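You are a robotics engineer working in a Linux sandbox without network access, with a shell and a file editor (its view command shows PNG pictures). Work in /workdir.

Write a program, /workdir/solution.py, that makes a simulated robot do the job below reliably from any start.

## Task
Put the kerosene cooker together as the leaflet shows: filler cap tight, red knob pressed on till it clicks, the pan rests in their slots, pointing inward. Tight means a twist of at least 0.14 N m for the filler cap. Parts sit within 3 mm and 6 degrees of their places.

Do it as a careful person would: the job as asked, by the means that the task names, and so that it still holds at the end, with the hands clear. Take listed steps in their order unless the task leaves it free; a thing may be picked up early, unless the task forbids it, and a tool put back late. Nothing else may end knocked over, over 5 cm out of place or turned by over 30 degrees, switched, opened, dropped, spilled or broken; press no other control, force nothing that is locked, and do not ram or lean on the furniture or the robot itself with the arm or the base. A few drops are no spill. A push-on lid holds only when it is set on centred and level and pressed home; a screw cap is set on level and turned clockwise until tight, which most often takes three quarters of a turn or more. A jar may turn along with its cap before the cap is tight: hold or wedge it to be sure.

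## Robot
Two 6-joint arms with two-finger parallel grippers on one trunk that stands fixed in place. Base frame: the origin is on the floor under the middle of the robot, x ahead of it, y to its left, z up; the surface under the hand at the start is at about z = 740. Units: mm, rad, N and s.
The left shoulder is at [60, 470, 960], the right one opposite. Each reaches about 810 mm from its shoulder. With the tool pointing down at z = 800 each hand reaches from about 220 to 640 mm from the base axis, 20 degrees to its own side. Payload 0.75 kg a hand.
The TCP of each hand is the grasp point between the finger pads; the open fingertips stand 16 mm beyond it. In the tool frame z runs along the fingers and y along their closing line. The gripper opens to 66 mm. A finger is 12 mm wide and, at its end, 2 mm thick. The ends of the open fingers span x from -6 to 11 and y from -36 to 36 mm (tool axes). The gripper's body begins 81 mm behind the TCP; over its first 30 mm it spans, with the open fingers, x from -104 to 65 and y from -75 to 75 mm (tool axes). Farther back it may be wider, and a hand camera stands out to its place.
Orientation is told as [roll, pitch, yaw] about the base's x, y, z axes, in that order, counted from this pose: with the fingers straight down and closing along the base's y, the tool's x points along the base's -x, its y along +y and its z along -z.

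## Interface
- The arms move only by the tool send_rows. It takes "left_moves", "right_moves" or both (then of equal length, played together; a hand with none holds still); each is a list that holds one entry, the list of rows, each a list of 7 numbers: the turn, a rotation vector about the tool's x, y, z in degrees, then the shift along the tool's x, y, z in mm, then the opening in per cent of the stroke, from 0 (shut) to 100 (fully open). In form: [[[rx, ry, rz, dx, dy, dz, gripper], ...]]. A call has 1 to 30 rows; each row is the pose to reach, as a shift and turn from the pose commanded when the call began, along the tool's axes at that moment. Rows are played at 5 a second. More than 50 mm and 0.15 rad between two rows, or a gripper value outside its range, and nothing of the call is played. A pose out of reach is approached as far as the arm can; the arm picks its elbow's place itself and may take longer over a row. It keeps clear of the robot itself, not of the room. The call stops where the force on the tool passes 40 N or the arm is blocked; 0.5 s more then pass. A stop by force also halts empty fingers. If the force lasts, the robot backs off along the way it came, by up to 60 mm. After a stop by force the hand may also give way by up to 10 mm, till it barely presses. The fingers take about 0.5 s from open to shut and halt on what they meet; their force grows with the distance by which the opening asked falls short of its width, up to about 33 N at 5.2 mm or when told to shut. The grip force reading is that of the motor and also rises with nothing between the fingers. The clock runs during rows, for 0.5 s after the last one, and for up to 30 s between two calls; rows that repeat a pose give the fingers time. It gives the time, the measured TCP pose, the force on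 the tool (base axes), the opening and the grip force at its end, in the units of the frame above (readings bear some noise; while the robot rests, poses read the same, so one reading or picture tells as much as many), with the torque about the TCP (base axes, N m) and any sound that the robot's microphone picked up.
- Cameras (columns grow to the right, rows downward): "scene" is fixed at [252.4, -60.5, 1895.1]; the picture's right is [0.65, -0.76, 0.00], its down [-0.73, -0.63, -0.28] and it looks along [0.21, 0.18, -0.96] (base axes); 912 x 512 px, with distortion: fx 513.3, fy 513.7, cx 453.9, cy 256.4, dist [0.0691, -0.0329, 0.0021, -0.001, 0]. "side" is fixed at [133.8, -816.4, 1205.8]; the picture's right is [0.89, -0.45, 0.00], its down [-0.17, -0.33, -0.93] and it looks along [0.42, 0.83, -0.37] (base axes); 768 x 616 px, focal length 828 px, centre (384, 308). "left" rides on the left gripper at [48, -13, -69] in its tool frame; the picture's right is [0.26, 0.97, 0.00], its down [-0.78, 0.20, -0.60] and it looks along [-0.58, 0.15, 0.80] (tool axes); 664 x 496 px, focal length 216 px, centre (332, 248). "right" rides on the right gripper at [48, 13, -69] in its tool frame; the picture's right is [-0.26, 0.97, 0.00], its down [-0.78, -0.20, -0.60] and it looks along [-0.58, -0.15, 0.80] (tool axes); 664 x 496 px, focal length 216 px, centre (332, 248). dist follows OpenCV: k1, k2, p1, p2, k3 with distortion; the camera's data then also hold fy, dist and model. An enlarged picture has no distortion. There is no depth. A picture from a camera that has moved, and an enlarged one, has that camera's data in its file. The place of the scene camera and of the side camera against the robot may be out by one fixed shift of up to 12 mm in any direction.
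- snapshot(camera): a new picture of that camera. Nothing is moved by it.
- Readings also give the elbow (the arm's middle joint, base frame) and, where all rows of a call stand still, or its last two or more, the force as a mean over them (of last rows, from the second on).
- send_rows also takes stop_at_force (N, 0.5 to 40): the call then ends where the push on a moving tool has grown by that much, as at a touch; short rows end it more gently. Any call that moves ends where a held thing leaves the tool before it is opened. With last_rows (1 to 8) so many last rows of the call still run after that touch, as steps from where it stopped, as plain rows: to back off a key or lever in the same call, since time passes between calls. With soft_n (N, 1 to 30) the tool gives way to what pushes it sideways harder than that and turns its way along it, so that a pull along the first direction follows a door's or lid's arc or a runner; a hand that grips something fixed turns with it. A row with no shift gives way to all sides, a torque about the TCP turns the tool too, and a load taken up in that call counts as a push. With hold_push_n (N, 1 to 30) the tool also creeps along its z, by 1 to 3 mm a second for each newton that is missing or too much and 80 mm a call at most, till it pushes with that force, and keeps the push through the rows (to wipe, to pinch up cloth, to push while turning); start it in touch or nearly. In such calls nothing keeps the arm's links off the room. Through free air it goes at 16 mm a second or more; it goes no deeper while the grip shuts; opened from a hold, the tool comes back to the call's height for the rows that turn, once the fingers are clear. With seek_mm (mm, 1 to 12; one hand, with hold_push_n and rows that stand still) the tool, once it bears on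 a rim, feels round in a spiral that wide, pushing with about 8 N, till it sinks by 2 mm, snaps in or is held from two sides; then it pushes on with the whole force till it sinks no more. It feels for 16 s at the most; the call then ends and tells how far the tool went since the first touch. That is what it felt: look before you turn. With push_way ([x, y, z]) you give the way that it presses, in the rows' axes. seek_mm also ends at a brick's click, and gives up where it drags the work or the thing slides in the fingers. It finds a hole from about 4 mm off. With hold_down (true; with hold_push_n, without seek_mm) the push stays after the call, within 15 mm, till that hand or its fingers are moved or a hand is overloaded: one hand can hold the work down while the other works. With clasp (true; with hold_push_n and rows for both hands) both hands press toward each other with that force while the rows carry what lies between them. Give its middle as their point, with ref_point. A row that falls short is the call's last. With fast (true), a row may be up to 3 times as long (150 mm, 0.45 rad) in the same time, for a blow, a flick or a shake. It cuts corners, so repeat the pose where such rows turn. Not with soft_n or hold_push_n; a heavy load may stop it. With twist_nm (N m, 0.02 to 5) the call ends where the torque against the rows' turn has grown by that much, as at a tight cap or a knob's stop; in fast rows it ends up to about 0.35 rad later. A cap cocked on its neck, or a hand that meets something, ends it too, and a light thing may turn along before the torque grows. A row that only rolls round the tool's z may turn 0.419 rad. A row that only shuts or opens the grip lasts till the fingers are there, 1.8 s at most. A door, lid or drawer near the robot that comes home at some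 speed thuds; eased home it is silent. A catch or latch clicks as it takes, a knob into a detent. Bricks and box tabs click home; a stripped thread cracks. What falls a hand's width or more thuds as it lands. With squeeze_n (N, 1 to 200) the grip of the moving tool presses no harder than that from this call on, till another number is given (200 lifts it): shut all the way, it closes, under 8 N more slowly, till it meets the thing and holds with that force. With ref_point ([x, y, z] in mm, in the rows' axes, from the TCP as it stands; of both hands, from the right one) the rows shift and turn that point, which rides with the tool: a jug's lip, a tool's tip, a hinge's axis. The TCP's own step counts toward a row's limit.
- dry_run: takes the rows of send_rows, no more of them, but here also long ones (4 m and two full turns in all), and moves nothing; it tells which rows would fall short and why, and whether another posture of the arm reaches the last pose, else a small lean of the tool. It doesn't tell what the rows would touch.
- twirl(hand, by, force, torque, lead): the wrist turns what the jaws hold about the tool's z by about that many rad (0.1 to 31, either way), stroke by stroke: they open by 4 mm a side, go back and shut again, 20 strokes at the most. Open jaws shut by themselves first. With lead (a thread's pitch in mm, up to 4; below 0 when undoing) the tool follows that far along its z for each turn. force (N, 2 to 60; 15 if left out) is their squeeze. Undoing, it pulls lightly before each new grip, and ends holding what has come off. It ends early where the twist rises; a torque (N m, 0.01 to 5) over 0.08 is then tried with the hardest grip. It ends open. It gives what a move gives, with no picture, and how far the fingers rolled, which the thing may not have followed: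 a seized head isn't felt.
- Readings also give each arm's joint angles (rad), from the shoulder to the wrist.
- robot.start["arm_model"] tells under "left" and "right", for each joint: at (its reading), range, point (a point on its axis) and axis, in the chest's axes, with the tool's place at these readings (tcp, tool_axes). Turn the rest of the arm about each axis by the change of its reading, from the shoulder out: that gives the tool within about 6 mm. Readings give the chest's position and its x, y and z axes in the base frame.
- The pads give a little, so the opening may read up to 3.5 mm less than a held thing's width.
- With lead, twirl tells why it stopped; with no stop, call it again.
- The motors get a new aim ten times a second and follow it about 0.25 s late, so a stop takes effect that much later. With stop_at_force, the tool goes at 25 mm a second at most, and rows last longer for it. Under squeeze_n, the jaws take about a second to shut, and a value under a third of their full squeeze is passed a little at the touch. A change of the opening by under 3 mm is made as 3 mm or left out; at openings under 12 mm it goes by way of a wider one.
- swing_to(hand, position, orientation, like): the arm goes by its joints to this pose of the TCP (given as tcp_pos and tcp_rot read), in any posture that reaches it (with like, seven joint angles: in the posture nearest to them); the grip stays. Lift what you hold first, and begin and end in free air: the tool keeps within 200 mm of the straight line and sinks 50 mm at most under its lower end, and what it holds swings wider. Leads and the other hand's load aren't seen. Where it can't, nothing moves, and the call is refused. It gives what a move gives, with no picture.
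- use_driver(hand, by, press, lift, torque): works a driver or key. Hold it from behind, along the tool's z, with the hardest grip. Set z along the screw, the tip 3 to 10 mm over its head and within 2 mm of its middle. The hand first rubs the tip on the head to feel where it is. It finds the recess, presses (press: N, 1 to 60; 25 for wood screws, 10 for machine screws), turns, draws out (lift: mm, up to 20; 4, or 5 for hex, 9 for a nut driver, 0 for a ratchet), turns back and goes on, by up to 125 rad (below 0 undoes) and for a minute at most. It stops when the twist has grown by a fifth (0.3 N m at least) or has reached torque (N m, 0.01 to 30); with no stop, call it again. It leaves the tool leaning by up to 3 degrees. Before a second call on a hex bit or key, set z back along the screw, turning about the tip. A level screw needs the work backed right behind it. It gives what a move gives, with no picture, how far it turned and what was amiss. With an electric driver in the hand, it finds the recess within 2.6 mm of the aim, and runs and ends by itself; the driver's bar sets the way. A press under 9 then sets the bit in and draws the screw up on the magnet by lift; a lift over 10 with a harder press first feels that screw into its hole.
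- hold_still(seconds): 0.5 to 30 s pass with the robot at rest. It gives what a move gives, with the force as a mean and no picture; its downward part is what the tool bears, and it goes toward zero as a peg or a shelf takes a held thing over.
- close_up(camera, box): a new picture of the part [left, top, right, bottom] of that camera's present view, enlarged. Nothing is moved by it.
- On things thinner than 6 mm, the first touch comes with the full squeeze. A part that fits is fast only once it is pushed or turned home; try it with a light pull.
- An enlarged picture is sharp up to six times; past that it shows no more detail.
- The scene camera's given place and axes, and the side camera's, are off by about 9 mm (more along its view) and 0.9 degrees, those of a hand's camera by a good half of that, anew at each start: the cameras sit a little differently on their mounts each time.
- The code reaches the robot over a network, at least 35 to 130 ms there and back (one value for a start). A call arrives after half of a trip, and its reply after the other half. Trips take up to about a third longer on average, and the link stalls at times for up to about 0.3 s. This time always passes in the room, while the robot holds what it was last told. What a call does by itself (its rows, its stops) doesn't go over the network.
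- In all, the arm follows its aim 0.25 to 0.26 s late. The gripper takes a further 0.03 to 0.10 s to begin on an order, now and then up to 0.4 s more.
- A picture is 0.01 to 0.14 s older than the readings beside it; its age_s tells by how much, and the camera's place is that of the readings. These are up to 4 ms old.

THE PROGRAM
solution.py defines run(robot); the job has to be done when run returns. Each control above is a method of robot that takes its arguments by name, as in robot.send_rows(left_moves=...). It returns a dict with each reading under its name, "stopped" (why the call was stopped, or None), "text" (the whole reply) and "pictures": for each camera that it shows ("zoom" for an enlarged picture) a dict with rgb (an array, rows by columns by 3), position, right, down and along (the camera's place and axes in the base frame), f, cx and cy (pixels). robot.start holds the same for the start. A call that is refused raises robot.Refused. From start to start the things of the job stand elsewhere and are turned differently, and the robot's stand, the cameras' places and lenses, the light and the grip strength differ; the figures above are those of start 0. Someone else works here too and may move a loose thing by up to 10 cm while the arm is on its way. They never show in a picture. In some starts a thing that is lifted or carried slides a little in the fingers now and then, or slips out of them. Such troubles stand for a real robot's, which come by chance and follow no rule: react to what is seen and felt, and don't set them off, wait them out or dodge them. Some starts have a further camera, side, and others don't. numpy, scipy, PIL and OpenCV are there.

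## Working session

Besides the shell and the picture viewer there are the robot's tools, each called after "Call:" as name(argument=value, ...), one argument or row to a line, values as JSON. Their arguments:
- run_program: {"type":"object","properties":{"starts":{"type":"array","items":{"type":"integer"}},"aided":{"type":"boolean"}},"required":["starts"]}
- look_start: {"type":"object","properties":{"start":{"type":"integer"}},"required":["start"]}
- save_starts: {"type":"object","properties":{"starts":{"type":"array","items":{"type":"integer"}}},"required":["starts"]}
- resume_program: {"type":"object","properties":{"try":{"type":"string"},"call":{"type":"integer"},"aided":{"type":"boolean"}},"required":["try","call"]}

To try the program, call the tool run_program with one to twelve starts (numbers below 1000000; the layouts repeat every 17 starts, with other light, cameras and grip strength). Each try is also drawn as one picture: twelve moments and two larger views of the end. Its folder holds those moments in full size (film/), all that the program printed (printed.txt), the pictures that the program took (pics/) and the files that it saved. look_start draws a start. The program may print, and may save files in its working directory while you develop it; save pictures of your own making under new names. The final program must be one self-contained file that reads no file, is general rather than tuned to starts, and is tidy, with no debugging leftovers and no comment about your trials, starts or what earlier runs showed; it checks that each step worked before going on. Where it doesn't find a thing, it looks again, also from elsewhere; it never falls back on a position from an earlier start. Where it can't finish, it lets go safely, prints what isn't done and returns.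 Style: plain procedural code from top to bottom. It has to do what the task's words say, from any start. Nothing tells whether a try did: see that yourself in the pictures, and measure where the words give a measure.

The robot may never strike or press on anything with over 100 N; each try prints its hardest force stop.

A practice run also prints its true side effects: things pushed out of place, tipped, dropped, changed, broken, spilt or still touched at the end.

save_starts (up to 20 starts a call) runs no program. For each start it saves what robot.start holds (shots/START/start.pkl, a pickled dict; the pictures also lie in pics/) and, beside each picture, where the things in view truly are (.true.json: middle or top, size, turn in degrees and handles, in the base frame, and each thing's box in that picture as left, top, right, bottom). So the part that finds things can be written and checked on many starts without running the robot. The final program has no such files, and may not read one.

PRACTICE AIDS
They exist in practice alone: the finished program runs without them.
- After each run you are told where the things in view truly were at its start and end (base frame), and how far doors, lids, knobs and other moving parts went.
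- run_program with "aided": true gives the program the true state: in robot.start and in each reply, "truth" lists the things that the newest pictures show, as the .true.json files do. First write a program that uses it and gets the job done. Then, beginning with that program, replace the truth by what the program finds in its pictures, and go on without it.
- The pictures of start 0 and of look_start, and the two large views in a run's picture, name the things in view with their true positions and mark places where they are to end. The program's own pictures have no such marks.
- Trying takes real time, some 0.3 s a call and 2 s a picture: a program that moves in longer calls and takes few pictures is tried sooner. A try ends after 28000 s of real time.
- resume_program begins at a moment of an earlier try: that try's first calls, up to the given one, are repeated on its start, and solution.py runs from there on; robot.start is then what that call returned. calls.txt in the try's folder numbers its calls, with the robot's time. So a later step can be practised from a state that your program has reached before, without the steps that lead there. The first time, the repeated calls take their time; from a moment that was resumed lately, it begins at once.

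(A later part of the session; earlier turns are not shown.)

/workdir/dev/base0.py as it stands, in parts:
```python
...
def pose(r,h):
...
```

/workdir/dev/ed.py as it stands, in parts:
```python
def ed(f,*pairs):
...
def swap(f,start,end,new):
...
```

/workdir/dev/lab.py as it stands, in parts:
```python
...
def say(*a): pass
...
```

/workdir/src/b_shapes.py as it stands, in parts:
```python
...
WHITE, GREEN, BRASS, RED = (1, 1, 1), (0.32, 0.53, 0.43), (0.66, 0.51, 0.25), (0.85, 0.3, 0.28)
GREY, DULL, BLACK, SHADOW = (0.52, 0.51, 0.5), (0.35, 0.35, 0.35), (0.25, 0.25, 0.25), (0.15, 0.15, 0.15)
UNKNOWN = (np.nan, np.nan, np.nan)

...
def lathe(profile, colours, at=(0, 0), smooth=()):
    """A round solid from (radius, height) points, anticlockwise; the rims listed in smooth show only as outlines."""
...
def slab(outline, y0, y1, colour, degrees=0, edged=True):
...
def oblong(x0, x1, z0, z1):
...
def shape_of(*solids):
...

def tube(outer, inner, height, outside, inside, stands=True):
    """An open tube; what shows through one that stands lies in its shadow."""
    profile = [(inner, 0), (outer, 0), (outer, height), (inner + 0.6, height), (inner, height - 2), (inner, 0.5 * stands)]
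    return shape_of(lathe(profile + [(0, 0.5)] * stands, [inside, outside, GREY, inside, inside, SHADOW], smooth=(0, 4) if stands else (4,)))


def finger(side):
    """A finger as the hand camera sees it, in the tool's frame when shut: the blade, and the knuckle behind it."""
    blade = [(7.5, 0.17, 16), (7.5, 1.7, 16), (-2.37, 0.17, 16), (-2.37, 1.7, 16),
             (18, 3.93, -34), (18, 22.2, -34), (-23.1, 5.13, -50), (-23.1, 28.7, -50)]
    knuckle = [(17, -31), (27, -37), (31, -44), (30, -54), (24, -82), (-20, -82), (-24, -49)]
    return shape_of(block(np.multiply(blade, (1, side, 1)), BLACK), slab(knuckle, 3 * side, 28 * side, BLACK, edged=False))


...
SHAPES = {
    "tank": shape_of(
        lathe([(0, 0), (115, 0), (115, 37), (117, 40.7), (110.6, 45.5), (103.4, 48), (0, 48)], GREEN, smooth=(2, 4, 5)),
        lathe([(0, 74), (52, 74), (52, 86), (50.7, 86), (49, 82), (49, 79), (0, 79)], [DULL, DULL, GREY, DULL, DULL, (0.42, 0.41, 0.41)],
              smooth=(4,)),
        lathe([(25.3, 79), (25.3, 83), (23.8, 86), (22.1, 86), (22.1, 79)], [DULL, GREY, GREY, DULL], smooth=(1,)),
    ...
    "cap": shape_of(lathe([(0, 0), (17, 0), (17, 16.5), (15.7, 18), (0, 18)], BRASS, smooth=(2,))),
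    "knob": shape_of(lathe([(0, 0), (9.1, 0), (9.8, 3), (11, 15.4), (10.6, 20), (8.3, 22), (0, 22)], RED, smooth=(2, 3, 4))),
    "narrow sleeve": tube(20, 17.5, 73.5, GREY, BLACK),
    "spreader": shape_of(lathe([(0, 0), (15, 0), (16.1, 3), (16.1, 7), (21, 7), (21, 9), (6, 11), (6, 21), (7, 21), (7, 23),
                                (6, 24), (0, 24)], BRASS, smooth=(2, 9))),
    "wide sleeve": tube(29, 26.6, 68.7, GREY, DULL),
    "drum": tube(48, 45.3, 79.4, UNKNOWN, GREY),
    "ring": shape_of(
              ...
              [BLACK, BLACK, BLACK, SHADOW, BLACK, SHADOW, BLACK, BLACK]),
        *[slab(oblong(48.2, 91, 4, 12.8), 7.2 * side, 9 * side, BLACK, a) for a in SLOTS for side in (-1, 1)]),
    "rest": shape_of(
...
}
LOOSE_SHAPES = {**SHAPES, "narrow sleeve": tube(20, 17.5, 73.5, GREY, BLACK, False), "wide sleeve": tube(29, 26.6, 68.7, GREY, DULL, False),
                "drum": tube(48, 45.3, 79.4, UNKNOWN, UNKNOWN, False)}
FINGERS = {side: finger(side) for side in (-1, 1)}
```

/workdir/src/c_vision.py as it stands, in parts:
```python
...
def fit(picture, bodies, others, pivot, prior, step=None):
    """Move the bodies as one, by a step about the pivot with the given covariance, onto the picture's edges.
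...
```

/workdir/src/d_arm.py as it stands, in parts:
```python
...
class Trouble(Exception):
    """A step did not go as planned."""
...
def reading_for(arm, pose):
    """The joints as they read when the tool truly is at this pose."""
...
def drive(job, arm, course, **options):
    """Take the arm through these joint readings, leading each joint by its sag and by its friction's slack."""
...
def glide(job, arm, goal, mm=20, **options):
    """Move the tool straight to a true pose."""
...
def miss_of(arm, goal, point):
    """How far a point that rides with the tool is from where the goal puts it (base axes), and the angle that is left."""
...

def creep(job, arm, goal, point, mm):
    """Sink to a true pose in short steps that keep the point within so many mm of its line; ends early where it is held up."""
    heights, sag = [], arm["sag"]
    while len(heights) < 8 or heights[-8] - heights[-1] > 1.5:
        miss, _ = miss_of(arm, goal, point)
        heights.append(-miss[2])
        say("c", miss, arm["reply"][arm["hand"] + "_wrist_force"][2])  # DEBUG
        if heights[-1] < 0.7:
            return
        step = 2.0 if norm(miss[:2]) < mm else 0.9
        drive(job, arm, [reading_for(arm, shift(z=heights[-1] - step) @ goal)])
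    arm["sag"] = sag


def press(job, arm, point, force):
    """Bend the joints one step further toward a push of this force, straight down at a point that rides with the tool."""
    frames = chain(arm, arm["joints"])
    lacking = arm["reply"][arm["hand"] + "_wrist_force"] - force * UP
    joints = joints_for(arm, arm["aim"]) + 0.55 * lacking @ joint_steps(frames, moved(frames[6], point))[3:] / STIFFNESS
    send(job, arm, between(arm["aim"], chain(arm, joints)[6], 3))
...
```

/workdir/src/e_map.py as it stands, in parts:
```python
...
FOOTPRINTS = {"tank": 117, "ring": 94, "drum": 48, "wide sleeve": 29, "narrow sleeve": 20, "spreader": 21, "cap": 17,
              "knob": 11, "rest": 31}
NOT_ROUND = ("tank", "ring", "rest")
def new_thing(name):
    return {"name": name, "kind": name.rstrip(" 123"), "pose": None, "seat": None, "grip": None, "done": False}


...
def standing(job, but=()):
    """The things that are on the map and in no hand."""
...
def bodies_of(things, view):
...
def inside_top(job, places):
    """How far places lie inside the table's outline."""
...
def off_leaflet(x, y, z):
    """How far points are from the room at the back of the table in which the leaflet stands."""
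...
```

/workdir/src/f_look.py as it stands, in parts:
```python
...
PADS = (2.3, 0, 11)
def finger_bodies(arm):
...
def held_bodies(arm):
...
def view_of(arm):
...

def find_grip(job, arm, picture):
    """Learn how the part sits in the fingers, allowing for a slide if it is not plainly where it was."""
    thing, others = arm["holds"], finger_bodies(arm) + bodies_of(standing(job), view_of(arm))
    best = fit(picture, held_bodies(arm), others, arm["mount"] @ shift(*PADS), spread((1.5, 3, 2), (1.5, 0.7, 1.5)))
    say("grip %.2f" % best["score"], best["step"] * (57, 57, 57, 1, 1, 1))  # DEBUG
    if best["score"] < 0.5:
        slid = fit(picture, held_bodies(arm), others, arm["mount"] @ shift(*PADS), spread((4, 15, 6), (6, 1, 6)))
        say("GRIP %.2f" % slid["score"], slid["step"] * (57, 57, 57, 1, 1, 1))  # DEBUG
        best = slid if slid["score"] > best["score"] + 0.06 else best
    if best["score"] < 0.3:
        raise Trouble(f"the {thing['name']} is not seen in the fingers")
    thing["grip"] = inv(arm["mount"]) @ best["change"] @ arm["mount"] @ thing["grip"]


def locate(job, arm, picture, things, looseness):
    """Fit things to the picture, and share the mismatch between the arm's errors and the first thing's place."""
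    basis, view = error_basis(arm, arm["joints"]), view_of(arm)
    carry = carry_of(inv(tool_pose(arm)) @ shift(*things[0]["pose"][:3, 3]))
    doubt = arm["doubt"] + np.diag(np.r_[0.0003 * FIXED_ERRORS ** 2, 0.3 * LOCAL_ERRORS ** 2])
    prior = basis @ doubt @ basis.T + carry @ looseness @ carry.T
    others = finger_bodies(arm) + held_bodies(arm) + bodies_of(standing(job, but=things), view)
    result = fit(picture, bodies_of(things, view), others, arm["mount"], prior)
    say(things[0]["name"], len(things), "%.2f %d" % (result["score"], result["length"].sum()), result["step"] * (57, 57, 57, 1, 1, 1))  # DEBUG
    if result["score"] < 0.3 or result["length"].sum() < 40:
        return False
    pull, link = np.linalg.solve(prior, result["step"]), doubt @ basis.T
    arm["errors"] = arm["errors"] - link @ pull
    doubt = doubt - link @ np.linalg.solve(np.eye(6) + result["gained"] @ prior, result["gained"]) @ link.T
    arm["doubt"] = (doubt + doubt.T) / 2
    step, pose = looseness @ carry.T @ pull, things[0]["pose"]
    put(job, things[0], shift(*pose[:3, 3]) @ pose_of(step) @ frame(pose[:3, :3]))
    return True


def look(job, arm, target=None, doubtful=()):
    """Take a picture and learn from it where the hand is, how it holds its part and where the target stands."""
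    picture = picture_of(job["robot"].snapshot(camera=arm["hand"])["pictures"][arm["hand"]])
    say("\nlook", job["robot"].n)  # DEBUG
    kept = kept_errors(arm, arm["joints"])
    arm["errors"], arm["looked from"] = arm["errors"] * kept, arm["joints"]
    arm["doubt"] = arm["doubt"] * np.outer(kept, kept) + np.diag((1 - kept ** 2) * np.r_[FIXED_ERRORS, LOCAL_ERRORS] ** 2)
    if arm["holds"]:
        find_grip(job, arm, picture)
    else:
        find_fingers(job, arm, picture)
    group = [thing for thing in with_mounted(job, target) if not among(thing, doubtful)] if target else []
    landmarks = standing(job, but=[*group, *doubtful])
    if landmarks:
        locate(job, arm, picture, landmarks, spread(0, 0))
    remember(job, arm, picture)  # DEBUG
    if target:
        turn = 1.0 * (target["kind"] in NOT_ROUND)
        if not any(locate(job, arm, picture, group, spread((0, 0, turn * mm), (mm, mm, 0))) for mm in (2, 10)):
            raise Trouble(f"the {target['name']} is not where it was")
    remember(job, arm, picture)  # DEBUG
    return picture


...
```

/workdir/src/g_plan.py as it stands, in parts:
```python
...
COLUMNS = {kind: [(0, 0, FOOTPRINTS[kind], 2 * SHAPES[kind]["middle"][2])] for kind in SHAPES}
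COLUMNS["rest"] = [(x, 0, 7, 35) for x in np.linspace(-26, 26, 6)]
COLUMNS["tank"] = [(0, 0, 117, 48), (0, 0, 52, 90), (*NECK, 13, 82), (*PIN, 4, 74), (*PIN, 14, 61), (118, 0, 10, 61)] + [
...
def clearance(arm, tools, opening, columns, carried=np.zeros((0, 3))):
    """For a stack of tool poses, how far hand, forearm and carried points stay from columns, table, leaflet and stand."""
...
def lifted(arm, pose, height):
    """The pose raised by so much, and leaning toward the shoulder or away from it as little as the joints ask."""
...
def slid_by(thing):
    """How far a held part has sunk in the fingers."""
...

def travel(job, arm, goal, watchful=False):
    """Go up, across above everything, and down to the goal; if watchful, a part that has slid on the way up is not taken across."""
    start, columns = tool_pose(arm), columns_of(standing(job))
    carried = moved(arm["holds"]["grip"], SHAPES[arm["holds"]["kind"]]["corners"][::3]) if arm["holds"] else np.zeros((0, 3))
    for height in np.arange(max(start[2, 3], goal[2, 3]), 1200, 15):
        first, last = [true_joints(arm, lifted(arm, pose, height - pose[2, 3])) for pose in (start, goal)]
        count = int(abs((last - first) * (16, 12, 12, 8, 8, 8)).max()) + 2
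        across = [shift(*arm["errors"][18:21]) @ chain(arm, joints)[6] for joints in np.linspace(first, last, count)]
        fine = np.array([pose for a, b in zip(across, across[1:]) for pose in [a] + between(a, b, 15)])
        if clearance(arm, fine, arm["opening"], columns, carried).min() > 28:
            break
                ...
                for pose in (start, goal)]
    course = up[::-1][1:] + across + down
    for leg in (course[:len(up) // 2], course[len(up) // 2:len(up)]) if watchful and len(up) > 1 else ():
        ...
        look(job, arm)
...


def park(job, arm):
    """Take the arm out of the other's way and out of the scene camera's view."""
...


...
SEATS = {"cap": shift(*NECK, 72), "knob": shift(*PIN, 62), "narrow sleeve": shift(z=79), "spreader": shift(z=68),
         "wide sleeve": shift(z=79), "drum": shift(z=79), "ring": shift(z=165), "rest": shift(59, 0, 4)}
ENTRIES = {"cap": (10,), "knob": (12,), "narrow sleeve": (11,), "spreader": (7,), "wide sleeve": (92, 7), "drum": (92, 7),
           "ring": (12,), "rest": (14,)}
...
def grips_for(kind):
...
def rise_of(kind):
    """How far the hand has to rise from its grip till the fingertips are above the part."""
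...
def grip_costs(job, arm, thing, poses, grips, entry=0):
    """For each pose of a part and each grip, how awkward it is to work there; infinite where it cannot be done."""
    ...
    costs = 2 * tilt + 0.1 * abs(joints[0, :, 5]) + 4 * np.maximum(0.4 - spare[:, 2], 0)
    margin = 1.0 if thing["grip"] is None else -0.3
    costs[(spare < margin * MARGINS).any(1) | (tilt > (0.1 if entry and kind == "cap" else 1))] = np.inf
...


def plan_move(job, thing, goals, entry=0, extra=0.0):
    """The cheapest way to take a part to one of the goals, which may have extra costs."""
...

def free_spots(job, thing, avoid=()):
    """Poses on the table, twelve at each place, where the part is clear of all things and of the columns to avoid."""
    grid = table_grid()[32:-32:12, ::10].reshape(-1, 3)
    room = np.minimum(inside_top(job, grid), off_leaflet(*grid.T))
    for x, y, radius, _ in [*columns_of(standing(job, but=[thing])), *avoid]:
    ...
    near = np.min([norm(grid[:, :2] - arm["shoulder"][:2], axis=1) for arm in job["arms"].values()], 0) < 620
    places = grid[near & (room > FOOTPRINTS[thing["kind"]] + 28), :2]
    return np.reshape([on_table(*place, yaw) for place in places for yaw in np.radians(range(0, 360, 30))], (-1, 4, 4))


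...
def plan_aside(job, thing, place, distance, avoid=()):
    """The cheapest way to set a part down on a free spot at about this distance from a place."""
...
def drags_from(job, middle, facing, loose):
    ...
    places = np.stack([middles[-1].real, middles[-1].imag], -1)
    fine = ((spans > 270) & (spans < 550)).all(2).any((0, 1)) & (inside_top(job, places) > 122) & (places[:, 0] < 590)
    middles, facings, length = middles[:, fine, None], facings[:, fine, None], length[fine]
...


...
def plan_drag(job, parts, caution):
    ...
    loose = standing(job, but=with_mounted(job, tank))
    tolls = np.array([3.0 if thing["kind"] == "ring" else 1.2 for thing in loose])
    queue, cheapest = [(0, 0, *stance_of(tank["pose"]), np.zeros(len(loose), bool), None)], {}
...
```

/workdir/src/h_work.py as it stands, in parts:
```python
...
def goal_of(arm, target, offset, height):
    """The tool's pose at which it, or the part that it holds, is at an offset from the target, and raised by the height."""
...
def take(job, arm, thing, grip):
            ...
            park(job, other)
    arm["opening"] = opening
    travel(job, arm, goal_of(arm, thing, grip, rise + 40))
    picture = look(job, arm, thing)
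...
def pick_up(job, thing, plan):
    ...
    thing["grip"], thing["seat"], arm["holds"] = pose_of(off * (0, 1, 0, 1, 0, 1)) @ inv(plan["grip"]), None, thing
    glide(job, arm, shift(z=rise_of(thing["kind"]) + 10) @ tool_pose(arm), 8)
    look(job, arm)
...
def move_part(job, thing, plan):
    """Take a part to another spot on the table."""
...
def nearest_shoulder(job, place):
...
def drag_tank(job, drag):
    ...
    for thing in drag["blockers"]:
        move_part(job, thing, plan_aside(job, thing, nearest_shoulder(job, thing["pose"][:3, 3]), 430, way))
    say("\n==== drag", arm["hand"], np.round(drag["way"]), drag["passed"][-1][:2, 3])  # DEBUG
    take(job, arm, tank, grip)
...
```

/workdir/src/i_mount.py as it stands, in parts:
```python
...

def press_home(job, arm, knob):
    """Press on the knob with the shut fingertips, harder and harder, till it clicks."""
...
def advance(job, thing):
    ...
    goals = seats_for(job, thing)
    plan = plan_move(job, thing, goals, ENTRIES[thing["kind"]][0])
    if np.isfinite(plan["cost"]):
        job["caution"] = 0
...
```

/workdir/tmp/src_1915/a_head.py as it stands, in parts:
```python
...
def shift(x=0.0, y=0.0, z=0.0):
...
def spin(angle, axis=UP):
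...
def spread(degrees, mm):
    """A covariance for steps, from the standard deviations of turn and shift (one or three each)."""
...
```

View /workdir/tmp/m.png

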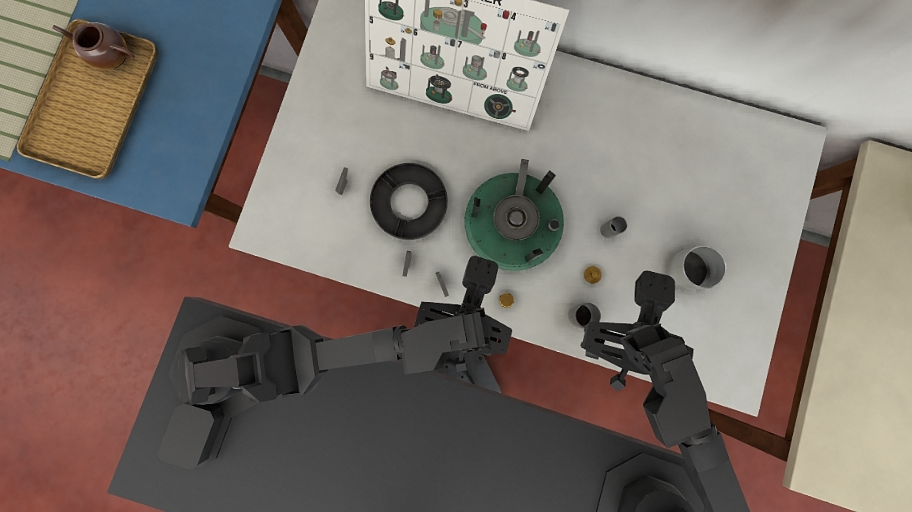

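```bash
cd /workdir && cat > tmp/e.py <<'E'
exec(open('/workdir/dev/ed.py').read())
swap('b_shapes.py','def tube(','def finger(','''def tube(outer, inner, height, outside, inside, stands=True):
    """An open tube; what shows through one that stands lies in its shadow."""
    profile = [(inner, 0), (outer, 0), (outer, height), (inner, height), (inner, 0.5)] + [(0, 0.5)] * stands
    return shape_of(lathe(profile, [inside, outside, GREY, inside, SHADOW], smooth=(0,)))


''')
ed('b_shapes.py','tube(20, 17.5, 73.5, GREY, BLACK),','tube(20, 18.1, 73.5, GREY, BLACK),','tube(29, 26.6, 68.7, GREY, DULL),','tube(29, 27.2, 68.7, GREY, DULL),',
 'tube(48, 45.3, 79.4, UNKNOWN, GREY)','tube(48, 45.5, 79.4, UNKNOWN, GREY)','tube(20, 17.5, 73.5, GREY, BLACK, F','tube(20, 18.1, 73.5, GREY, BLACK, F','tube(29, 26.6, 68.7, GREY, DULL, F','tube(29, 27.2, 68.7, GREY, DULL, F','tube(48, 45.3,','tube(48, 45.5,',
 '''shape_of(lathe([(0, 0), (9.1, 0), (9.8, 3), (11, 15.4), (10.6, 20), (8.3, 22), (0, 22)], RED, smooth=(2, 3, 4))),''',
 '''shape_of(lathe([(0, 0), (8.7, 0), (9.8, 3), (10.4, 15.4), (10.6, 20), (8.3, 22), (0, 22)], RED, smooth=(2, 3, 4))),''',
 '''        *[slab(oblong(48.2, 91, 4, 12.8), 7.2 * side, 9 * side, BLACK, a) for a in SLOTS for side in (-1, 1)]),''',
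 '''        *[slab(oblong(48.2, 91, low, high), 7.2 * side, 9 * side, colour, a, edged=low > 4)
          for a in SLOTS for side in (-1, 1) for low, high, colour in ((4, 12.75, BLACK), (12.75, 12.8, DULL))]),''')
swap('b_shapes.py','LOOSE_SHAPES','FINGERS = {','''LOOSE_SHAPES = {**SHAPES, "narrow sleeve": tube(20, 18.1, 73.5, GREY, BLACK, False), "wide sleeve": tube(29, 27.2, 68.7, GREY, DULL, False),
                "drum": tube(48, 45.5, 79.4, UNKNOWN, UNKNOWN, False)}
''')
ed('b_shapes.py','(0, 22)], RED, smooth=(2, 3, 4))),','(0, 22)], [PINK] * 3 + [RED] * 3,\n                           smooth=(2, 3, 4, 5))),',
 'UNKNOWN = (np.nan, np.nan, np.nan)','PINK, UNKNOWN = (0.95, 0.75, 0.72), (np.nan, np.nan, np.nan)')
swap('f_look.py','def find_grip','def locate','''def find_grip(job, arm, picture):
    """Learn how the part sits in the fingers, allowing for a slide if it fits much worse than before."""
    thing, others, pivot = arm["holds"], finger_bodies(arm) + bodies_of(standing(job), view_of(arm)), arm["mount"] @ shift(*PADS)
    best = fit(picture, held_bodies(arm), others, pivot, spread((1.5, 3, 2), (1.5, 0.7, 1.5)) / (10 if thing["fitted"] else 1))
    say("grip %.2f" % best["score"], best["step"] * (57, 57, 57, 1, 1, 1))  # DEBUG
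    if best["score"] < max(0.75 * thing["fitted"], 0.42):
        slid = fit(picture, held_bodies(arm), others, pivot, spread((4, 15, 6), (6, 1, 6)))
        say("GRIP %.2f" % slid["score"], slid["step"] * (57, 57, 57, 1, 1, 1))  # DEBUG
        best = slid if slid["score"] > best["score"] + 0.08 else best
    if best["score"] < 0.3:
        raise Trouble(f"the {thing['name']} is not seen in the fingers")
    thing["grip"], thing["fitted"] = inv(arm["mount"]) @ best["change"] @ arm["mount"] @ thing["grip"], best["score"]


''')
ed('f_look.py','turn = 1.0 * (target["kind"] in NOT_ROUND)','turn = target["kind"] in NOT_ROUND and not (target["kind"] == "ring" and arm["holds"])')
ed('h_work.py','''    glide(job, arm, shift(z=rise_of(thing["kind"]) + 10)''','''    thing["fitted"] = 0
    glide(job, arm, shift(z=rise_of(thing["kind"]) + 10)''',
'''    arm["opening"] = opening
    travel(job, arm, goal_of(arm, thing, grip, rise + 40))''','''    travel(job, arm, goal_of(arm, thing, grip, rise + 40), opening)''',
'''        move_part(job, thing, plan_aside(job, thing, nearest_shoulder(job, thing["pose"][:3, 3]), 430, way))
''','''        plan = plan_aside(job, thing, nearest_shoulder(job, thing["pose"][:3, 3]), 430, way)
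        if not np.isfinite(plan["cost"]):
            thing["toll"] += 6
            return
        move_part(job, thing, plan)
''')
ed('e_map.py','''    return {"name": name, "kind": name.rstrip(" 123"), "pose": None, "seat": None, "grip": None, "done": False}''',
'''    return {"name": name, "kind": name.rstrip(" 123"), "pose": None, "seat": None, "grip": None, "done": False,
            "toll": 3.0 if name == "ring" else 1.2}''')
ed('g_plan.py','tolls = np.array([3.0 if thing["kind"] == "ring" else 1.2 for thing in loose])','tolls = np.array([thing["toll"] for thing in loose])',
'def travel(job, arm, goal, watchful=False):','def travel(job, arm, goal, opening=None, watchful=False):',
'''to the goal; if watchful, a part that has slid on the way up is not taken across."""''','''to the goal, with a new opening from the top on.

    If watchful, a part that has slid on the way up is not taken across.
    """''',
'clearance(arm, fine, arm["opening"], columns','clearance(arm, fine, max(arm["opening"], opening or 0), columns',
'''COLUMNS["rest"] =''','''COLUMNS["ring"] = [(0, 0, 97, 13)]
COLUMNS["rest"] =''',
'margin = 1.0 if thing["grip"] is None else -0.3','margin = max(1 - 0.4 * job["caution"], 0.2) if thing["grip"] is None else -0.3',
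'''    room = np.minimum(inside_top(job, grid), off_leaflet(*grid.T))''','''    size, room = FOOTPRINTS[thing["kind"]], off_leaflet(*grid.T)''',
'''places = grid[near & (room > FOOTPRINTS[thing["kind"]] + 28), :2]''','''places = grid[near & (room > size + 28) & (inside_top(job, grid) > max(size + 8, 45)), :2]''',
'inside_top(job, places) > 122','inside_top(job, places) > 117')
swap('g_plan.py','    course = up[::-1][1:]','def park','''    for leg in np.array_split([lifted(arm, start, 0)] * (not up[1:]) + up[-2::-1], 2 if watchful and up[2:] else 1):
        drive(job, arm, [reading_for(arm, pose) for pose in leg])
        if watchful:
            look(job, arm)
            say("slid %.1f" % slid_by(arm["holds"]))  # DEBUG
            if slid_by(arm["holds"]) > 4:
                raise Trouble(f"the {arm['holds']['name']} slides in the fingers")
    arm["opening"] = opening or arm["opening"]
    drive(job, arm, [reading_for(arm, pose) for pose in across + down])


''')
swap('d_arm.py','def creep','def press','''def creep(job, arm, goal, point, mm):
    """Sink to a true pose in short steps that keep the point within so many mm of its line; ends early where it is held up."""
    heights, forces, sag = [], [], arm["sag"]
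    while True:
        miss, _ = miss_of(arm, goal, point)
        heights.append(-miss[2])
        forces.append(arm["reply"][arm["hand"] + "_wrist_force"][2])
        say("c", miss, forces[-1])  # DEBUG
        if heights[-1] < 0.7:
            return
        patience = 4 if min(forces[-2:]) > np.median(forces) + 3.5 else 9
        if len(heights) > patience and max(heights[-patience - 1:]) - heights[-1] < 1.2:
            arm["sag"] = sag
            return
        step = 2.0 if norm(miss[:2]) < mm else 0.9
        drive(job, arm, [reading_for(arm, shift(z=heights[-1] - step) @ goal)])


''')
ed('g_plan.py','''def free_spots(''','''def slots_in_reach(job, ring):
    """Whether the pan rests can be put into a ring at this pose."""
    slots = np.array([ring @ spin(angle) @ SEATS["rest"] for angle in np.radians(SLOTS)])
    costs = [grip_costs(job, arm, new_thing("rest"), slots, grips_for("rest"), ENTRIES["rest"][0]) for arm in job["arms"].values()]
    return np.isfinite(costs).any((0, 2)).all()


def free_spots(''')
ed('i_mount.py','''    plan = plan_move(job, thing, goals, ENTRIES[thing["kind"]][0])
    if np.isfinite''','''    if thing["kind"] == "ring" and job["caution"] < 3 and not slots_in_reach(job, goals[0]):
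        job["caution"] += 1
        return None
    plan = plan_move(job, thing, goals, ENTRIES[thing["kind"]][0])
    if np.isfinite''')
E
python3 tmp/e.py; grep -n "def true_job" -A14 dev/lab.py; grep -n "def new_job0" -A4 dev/lab.py
```

```text
37:def true_job(s):
38-    job=new_job0(s); i=0
39-    for k,T in truth_of(s):
40-        if k=='rest': i+=1
41-        job['things'][k+' %d'%i if k=='rest' else k]['pose']=T
42-    job['top']=ConvexHull([(240,-640),(900,-640),(900,640),(240,640)]).equations
43-    return job
44-class Replay:
45-    def __init__(s,d,n=0):
46-        s.log=loadrun(d); s.i=[i for i,e in enumerate(s.log) if e['name']=='snapshot' and e['args']['camera']=='scene'][n]
47-    def nxt(s,**k):
48-        e=s.log[s.i]; s.i+=1; c=list(e['pics'])[0]; return {'pictures':{c:dict(e['pics'][c],rgb=cv2.imread(e['file'])[:,:,::-1].copy())}}
49-    snapshot=close_up=nxt
50-def mosaic_of(d,n=0): return enlarged_picture({'robot':Replay(d,n)},'scene')
51-def scatter(sets,title='',size=(330,400)):
34:def new_job0(s=0):
35-    st=pickle.load(open(f'/workdir/shots/{s%17}/start.pkl','rb'))
36-    return {'scene':None,'arms':{h:new_arm(st,h) for h in HANDS},'things':{n:new_thing(n) for n in ('tank',)+PARTS}}
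37-def true_job(s):
38-    job=new_job0(s); i=0
```

```bash
cd /workdir && wc -l src/*.py && cat dev/b.sh && cat dev/lab.py && cat tmp/simplan.py
```

```text
   89 src/a_head.py
  116 src/b_shapes.py
  259 src/c_vision.py
  200 src/d_arm.py
  213 src/e_map.py
  106 src/f_look.py
  353 src/g_plan.py
  124 src/h_work.py
  176 src/i_mount.py
 1636 total
#!/bin/bash
# b.sh MAXTROUBLES [run call] : debug build of the whole program
cd /workdir; R=None; [ -n "$2" ] && R="('$2',$3)"
(cat src/[a-y]_*.py; echo; cat dev/logger.py; echo "MAXTROUBLES=$1; RESUME=$R") > solution.py; python3 -m py_compile solution.py
import sys,glob,json,pickle,time,os
SRC='/workdir/src/'
for _f in sorted(glob.glob(SRC+'[a-y]_*.py')): exec(compile(open(_f).read(),_f,'exec'),globals())
np.set_printoptions(suppress=True,precision=2,linewidth=200)
def loadpic(f):
    c=json.load(open(f[:-4]+'.json')); c['rgb']=cv2.imread(f)[:,:,::-1].copy(); p=picture_of(c); p['rgb']=c['rgb']; p['file']=f; return p
def loadrun(d):
    log=pickle.load(open(d+'/log.pkl','rb')); fs=sorted(f for f in glob.glob(d+'/pics/*.png') if not f.split('/')[-1].startswith('000')); fs.sort(key=lambda f:int(f.split('/')[-1].split('_')[0])); k=max(len(fs)-sum(len(e['pics']) for e in log),0)
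    for e in log:
        for cam in e['pics']:
            e['file']=fs[k]; k+=1
    return log
def readT(r,h): return frame(Rotation.from_euler('xyz',r[h+'_tcp_rot']).as_matrix()@np.diag([-1.,1,-1]),r[h+'_tcp_pos'])
KINDS=[('tank','tank'),('cap','cap'),('knob','knob'),('narrow','narrow sleeve'),('spreader','spreader'),('wide','wide sleeve'),('drum','drum'),('ring','ring'),('rest','rest')]
def kind_of(name):
    for a,b in KINDS:
        if a in name: return b
def truthT(t):
    T=on_table(t['centre'][0],t['centre'][1],np.radians(t['yaw']))
    return T@shift(-14.5) if 'tank' in t['name'] else T
def draw(p,bodies,others=(),k=1,im=None,col=(0,255,255),gamma=.65):
    if im is None: im=cv2.resize(((rgb_of(p)[:,:,::-1]/255.)**gamma*255).astype(np.uint8),None,fx=k,fy=k,interpolation=cv2.INTER_CUBIC)
    m=edge_marks(p,bodies,others,1500)
    for u,c in zip(pixels(p,m['points']),m['contrast']): cv2.circle(im,(int((u[0]*k-.5)*16),int((u[1]*k-.5)*16)),10,col if norm(c)>.25 else (255,128,0),-1,cv2.LINE_AA,4)
    return im
def truth_of(s):
    t=json.load(open(glob.glob(f'/workdir/shots/{s%17}/pics/*scene.true.json')[0])); t=t if isinstance(t,list) else t['things']
    return [(kind_of(x['name']),truthT(x)) for x in t if abs(x['centre'][1])<640 and kind_of(x['name']) and 'leaflet' not in x['name']]
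def loadmosaic(d):
    m=pickle.load(open(d+'/mosaic.pkl','rb')); m['light']=tint_of(cv2.imread(d+'/mosaic.png')[:,:,::-1].astype(np.float32)/180); m['blurred']={}; m['shading']=1; m['view']=inv(m['pose']); m['fingers']=[]; sp=pixels(m,moved(m['view'],table_grid()[40:-40,15:-40])); m['white']=np.percentile(sample(m,sp,2)[in_view(m,sp)],60,axis=0); m['edges']=sharp_edges(m); return m
def rgb_of(p): L=p['light']; return np.clip((np.exp((L+L.mean(-1,keepdims=True))/2)-.1)*180,0,255)
def say(*a): pass
def remember(*a): pass
def new_job0(s=0):
    st=pickle.load(open(f'/workdir/shots/{s%17}/start.pkl','rb'))
    return {'scene':None,'arms':{h:new_arm(st,h) for h in HANDS},'things':{n:new_thing(n) for n in ('tank',)+PARTS}}
def true_job(s):
    job=new_job0(s); i=0
    for k,T in truth_of(s):
        if k=='rest': i+=1
        job['things'][k+' %d'%i if k=='rest' else k]['pose']=T
    job['top']=ConvexHull([(240,-640),(900,-640),(900,640),(240,640)]).equations
    return job
class Replay:
    def __init__(s,d,n=0):
        s.log=loadrun(d); s.i=[i for i,e in enumerate(s.log) if e['name']=='snapshot' and e['args']['camera']=='scene'][n]
    def nxt(s,**k):
        e=s.log[s.i]; s.i+=1; c=list(e['pics'])[0]; return {'pictures':{c:dict(e['pics'][c],rgb=cv2.imread(e['file'])[:,:,::-1].copy())}}
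    snapshot=close_up=nxt
def mosaic_of(d,n=0): return enlarged_picture({'robot':Replay(d,n)},'scene')
def scatter(sets,title='',size=(330,400)):
    W,H=size; im=np.full((H,W,3),255,np.uint8); X=np.concatenate([s[0] for s in sets]); Y=np.concatenate([s[1] for s in sets])
    if not len(X): return im
    x0,x1,y0,y1=X.min(),X.max()+1e-6,Y.min(),Y.max()+1e-6
    P=lambda x,y:(int(35+(x-x0)/(x1-x0)*(W-45)),int(H-20-(y-y0)/(y1-y0)*(H-40)))
    def ticks(a,b):
        st=10**np.floor(np.log10((b-a)/2.5)); st*=(1 if (b-a)/st<8 else 2 if (b-a)/st<14 else 5); return np.arange(np.ceil(a/st)*st,b,st)
    for t in ticks(x0,x1): cv2.line(im,P(t,y0),P(t,y1),(220,220,220)); cv2.putText(im,'%g'%round(t,4),(P(t,y0)[0]-10,H-5),0,.35,(0,0,0))
    for t in ticks(y0,y1): cv2.line(im,P(x0,t),P(x1,t),(220,220,220)); cv2.putText(im,'%g'%round(t,4),(2,P(x0,t)[1]+3),0,.35,(0,0,0))
    for xs,ys,c in sets:
        for x,y in zip(xs,ys): cv2.circle(im,P(x,y),2,c,-1)
    cv2.putText(im,title,(40,14),0,.5,(0,0,0)); return im

VERB=False
exec(open('/workdir/dev/lab.py').read())
import copy
def D(job,p): return [int(norm(p[:2,3]-a['shoulder'][:2])) for a in job['arms'].values()]
def tilt(pl): return int(round(np.degrees(np.arccos(np.clip(-(pl['goal']@pl['grip'])[2,2],-1,1)))))
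def sim(s,edge=240):
    job=true_job(s); T=job['things']; tank=T['tank']; out=[]; n=0
    job['top']=ConvexHull([(edge,-640),(900,-640),(900,640),(edge,640)]).equations
    out.append('tank %s %d'%(tank['pose'][:2,3].round(),np.degrees(heading(tank['pose']))))
    def bring(parts,caution):
        nonlocal n
        for _ in range(6):
            pl=plan_drag(job,parts,caution)
            if not pl: return
            avoid=np.vstack([columns_of([dict(tank,pose=p)]) for p in pl['passed']])
            for th in pl['blockers']:
                near=min((a['shoulder'] for a in job['arms'].values()),key=lambda sh:norm(sh-th['pose'][:3,3]))
                a=plan_aside(job,th,near,430,avoid); n+=1
                if a['cost']>99: out.append('!!NO ASIDE '+th['name']); continue
                th['pose']=a['goal']; out.append('aside '+th['name'])
            put(job,tank,pl['passed'][-1]); n+=1; out.append('DRAG %s %d t%d-> %s %d'%(pl['arm']['hand'][0],abs(pl['way']),np.degrees(np.arccos(min(1,-pl['grip'][2,2]))),tank['pose'][:2,3].round(),np.degrees(heading(tank['pose']))))
    for name in PARTS:
        th=T[name]
        if name in('cap','ring'): bring([T[x] for x in (PARTS[:6] if name=='cap' else PARTS[6:])],0)
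        for k in range(3):
            goals=seats_for(job,th); pl=plan_move(job,th,goals,ENTRIES[th['kind']][0])
            if pl['cost']<99: break
            a=plan_hand_over(job,th,goals)
            if a['cost']<99: th['pose']=a['goal']; n+=1; out.append('ferry %s %s%d'%(name,a['arm']['hand'][0],tilt(a)))
            else:
                out.append('?stuck '+name)
                if not T['ring']['done']: bring([T[x] for x in (PARTS[:6] if name!='ring' else PARTS[6:]) if not T[x]['done']],k+1)
        if pl['cost']>99: out.append('!!FAIL '+name); pl=dict(pl,goal=goals[0])
        else: out.append('%s %s%d %.1f'%(name[:4],pl['arm']['hand'][0],tilt(pl),pl['cost']))
        th['seat']=inv(tank['pose'])@pl['goal']; th['done']=True; put(job,tank,tank['pose'])
    return n,out
if __name__=='__main__':
    for s in map(int,sys.argv[1:]):
        t=time.time(); n,out=sim(s); print(s,'extra',n,'%.0fs'%(time.time()-t),' | '.join(out),flush=True)
```

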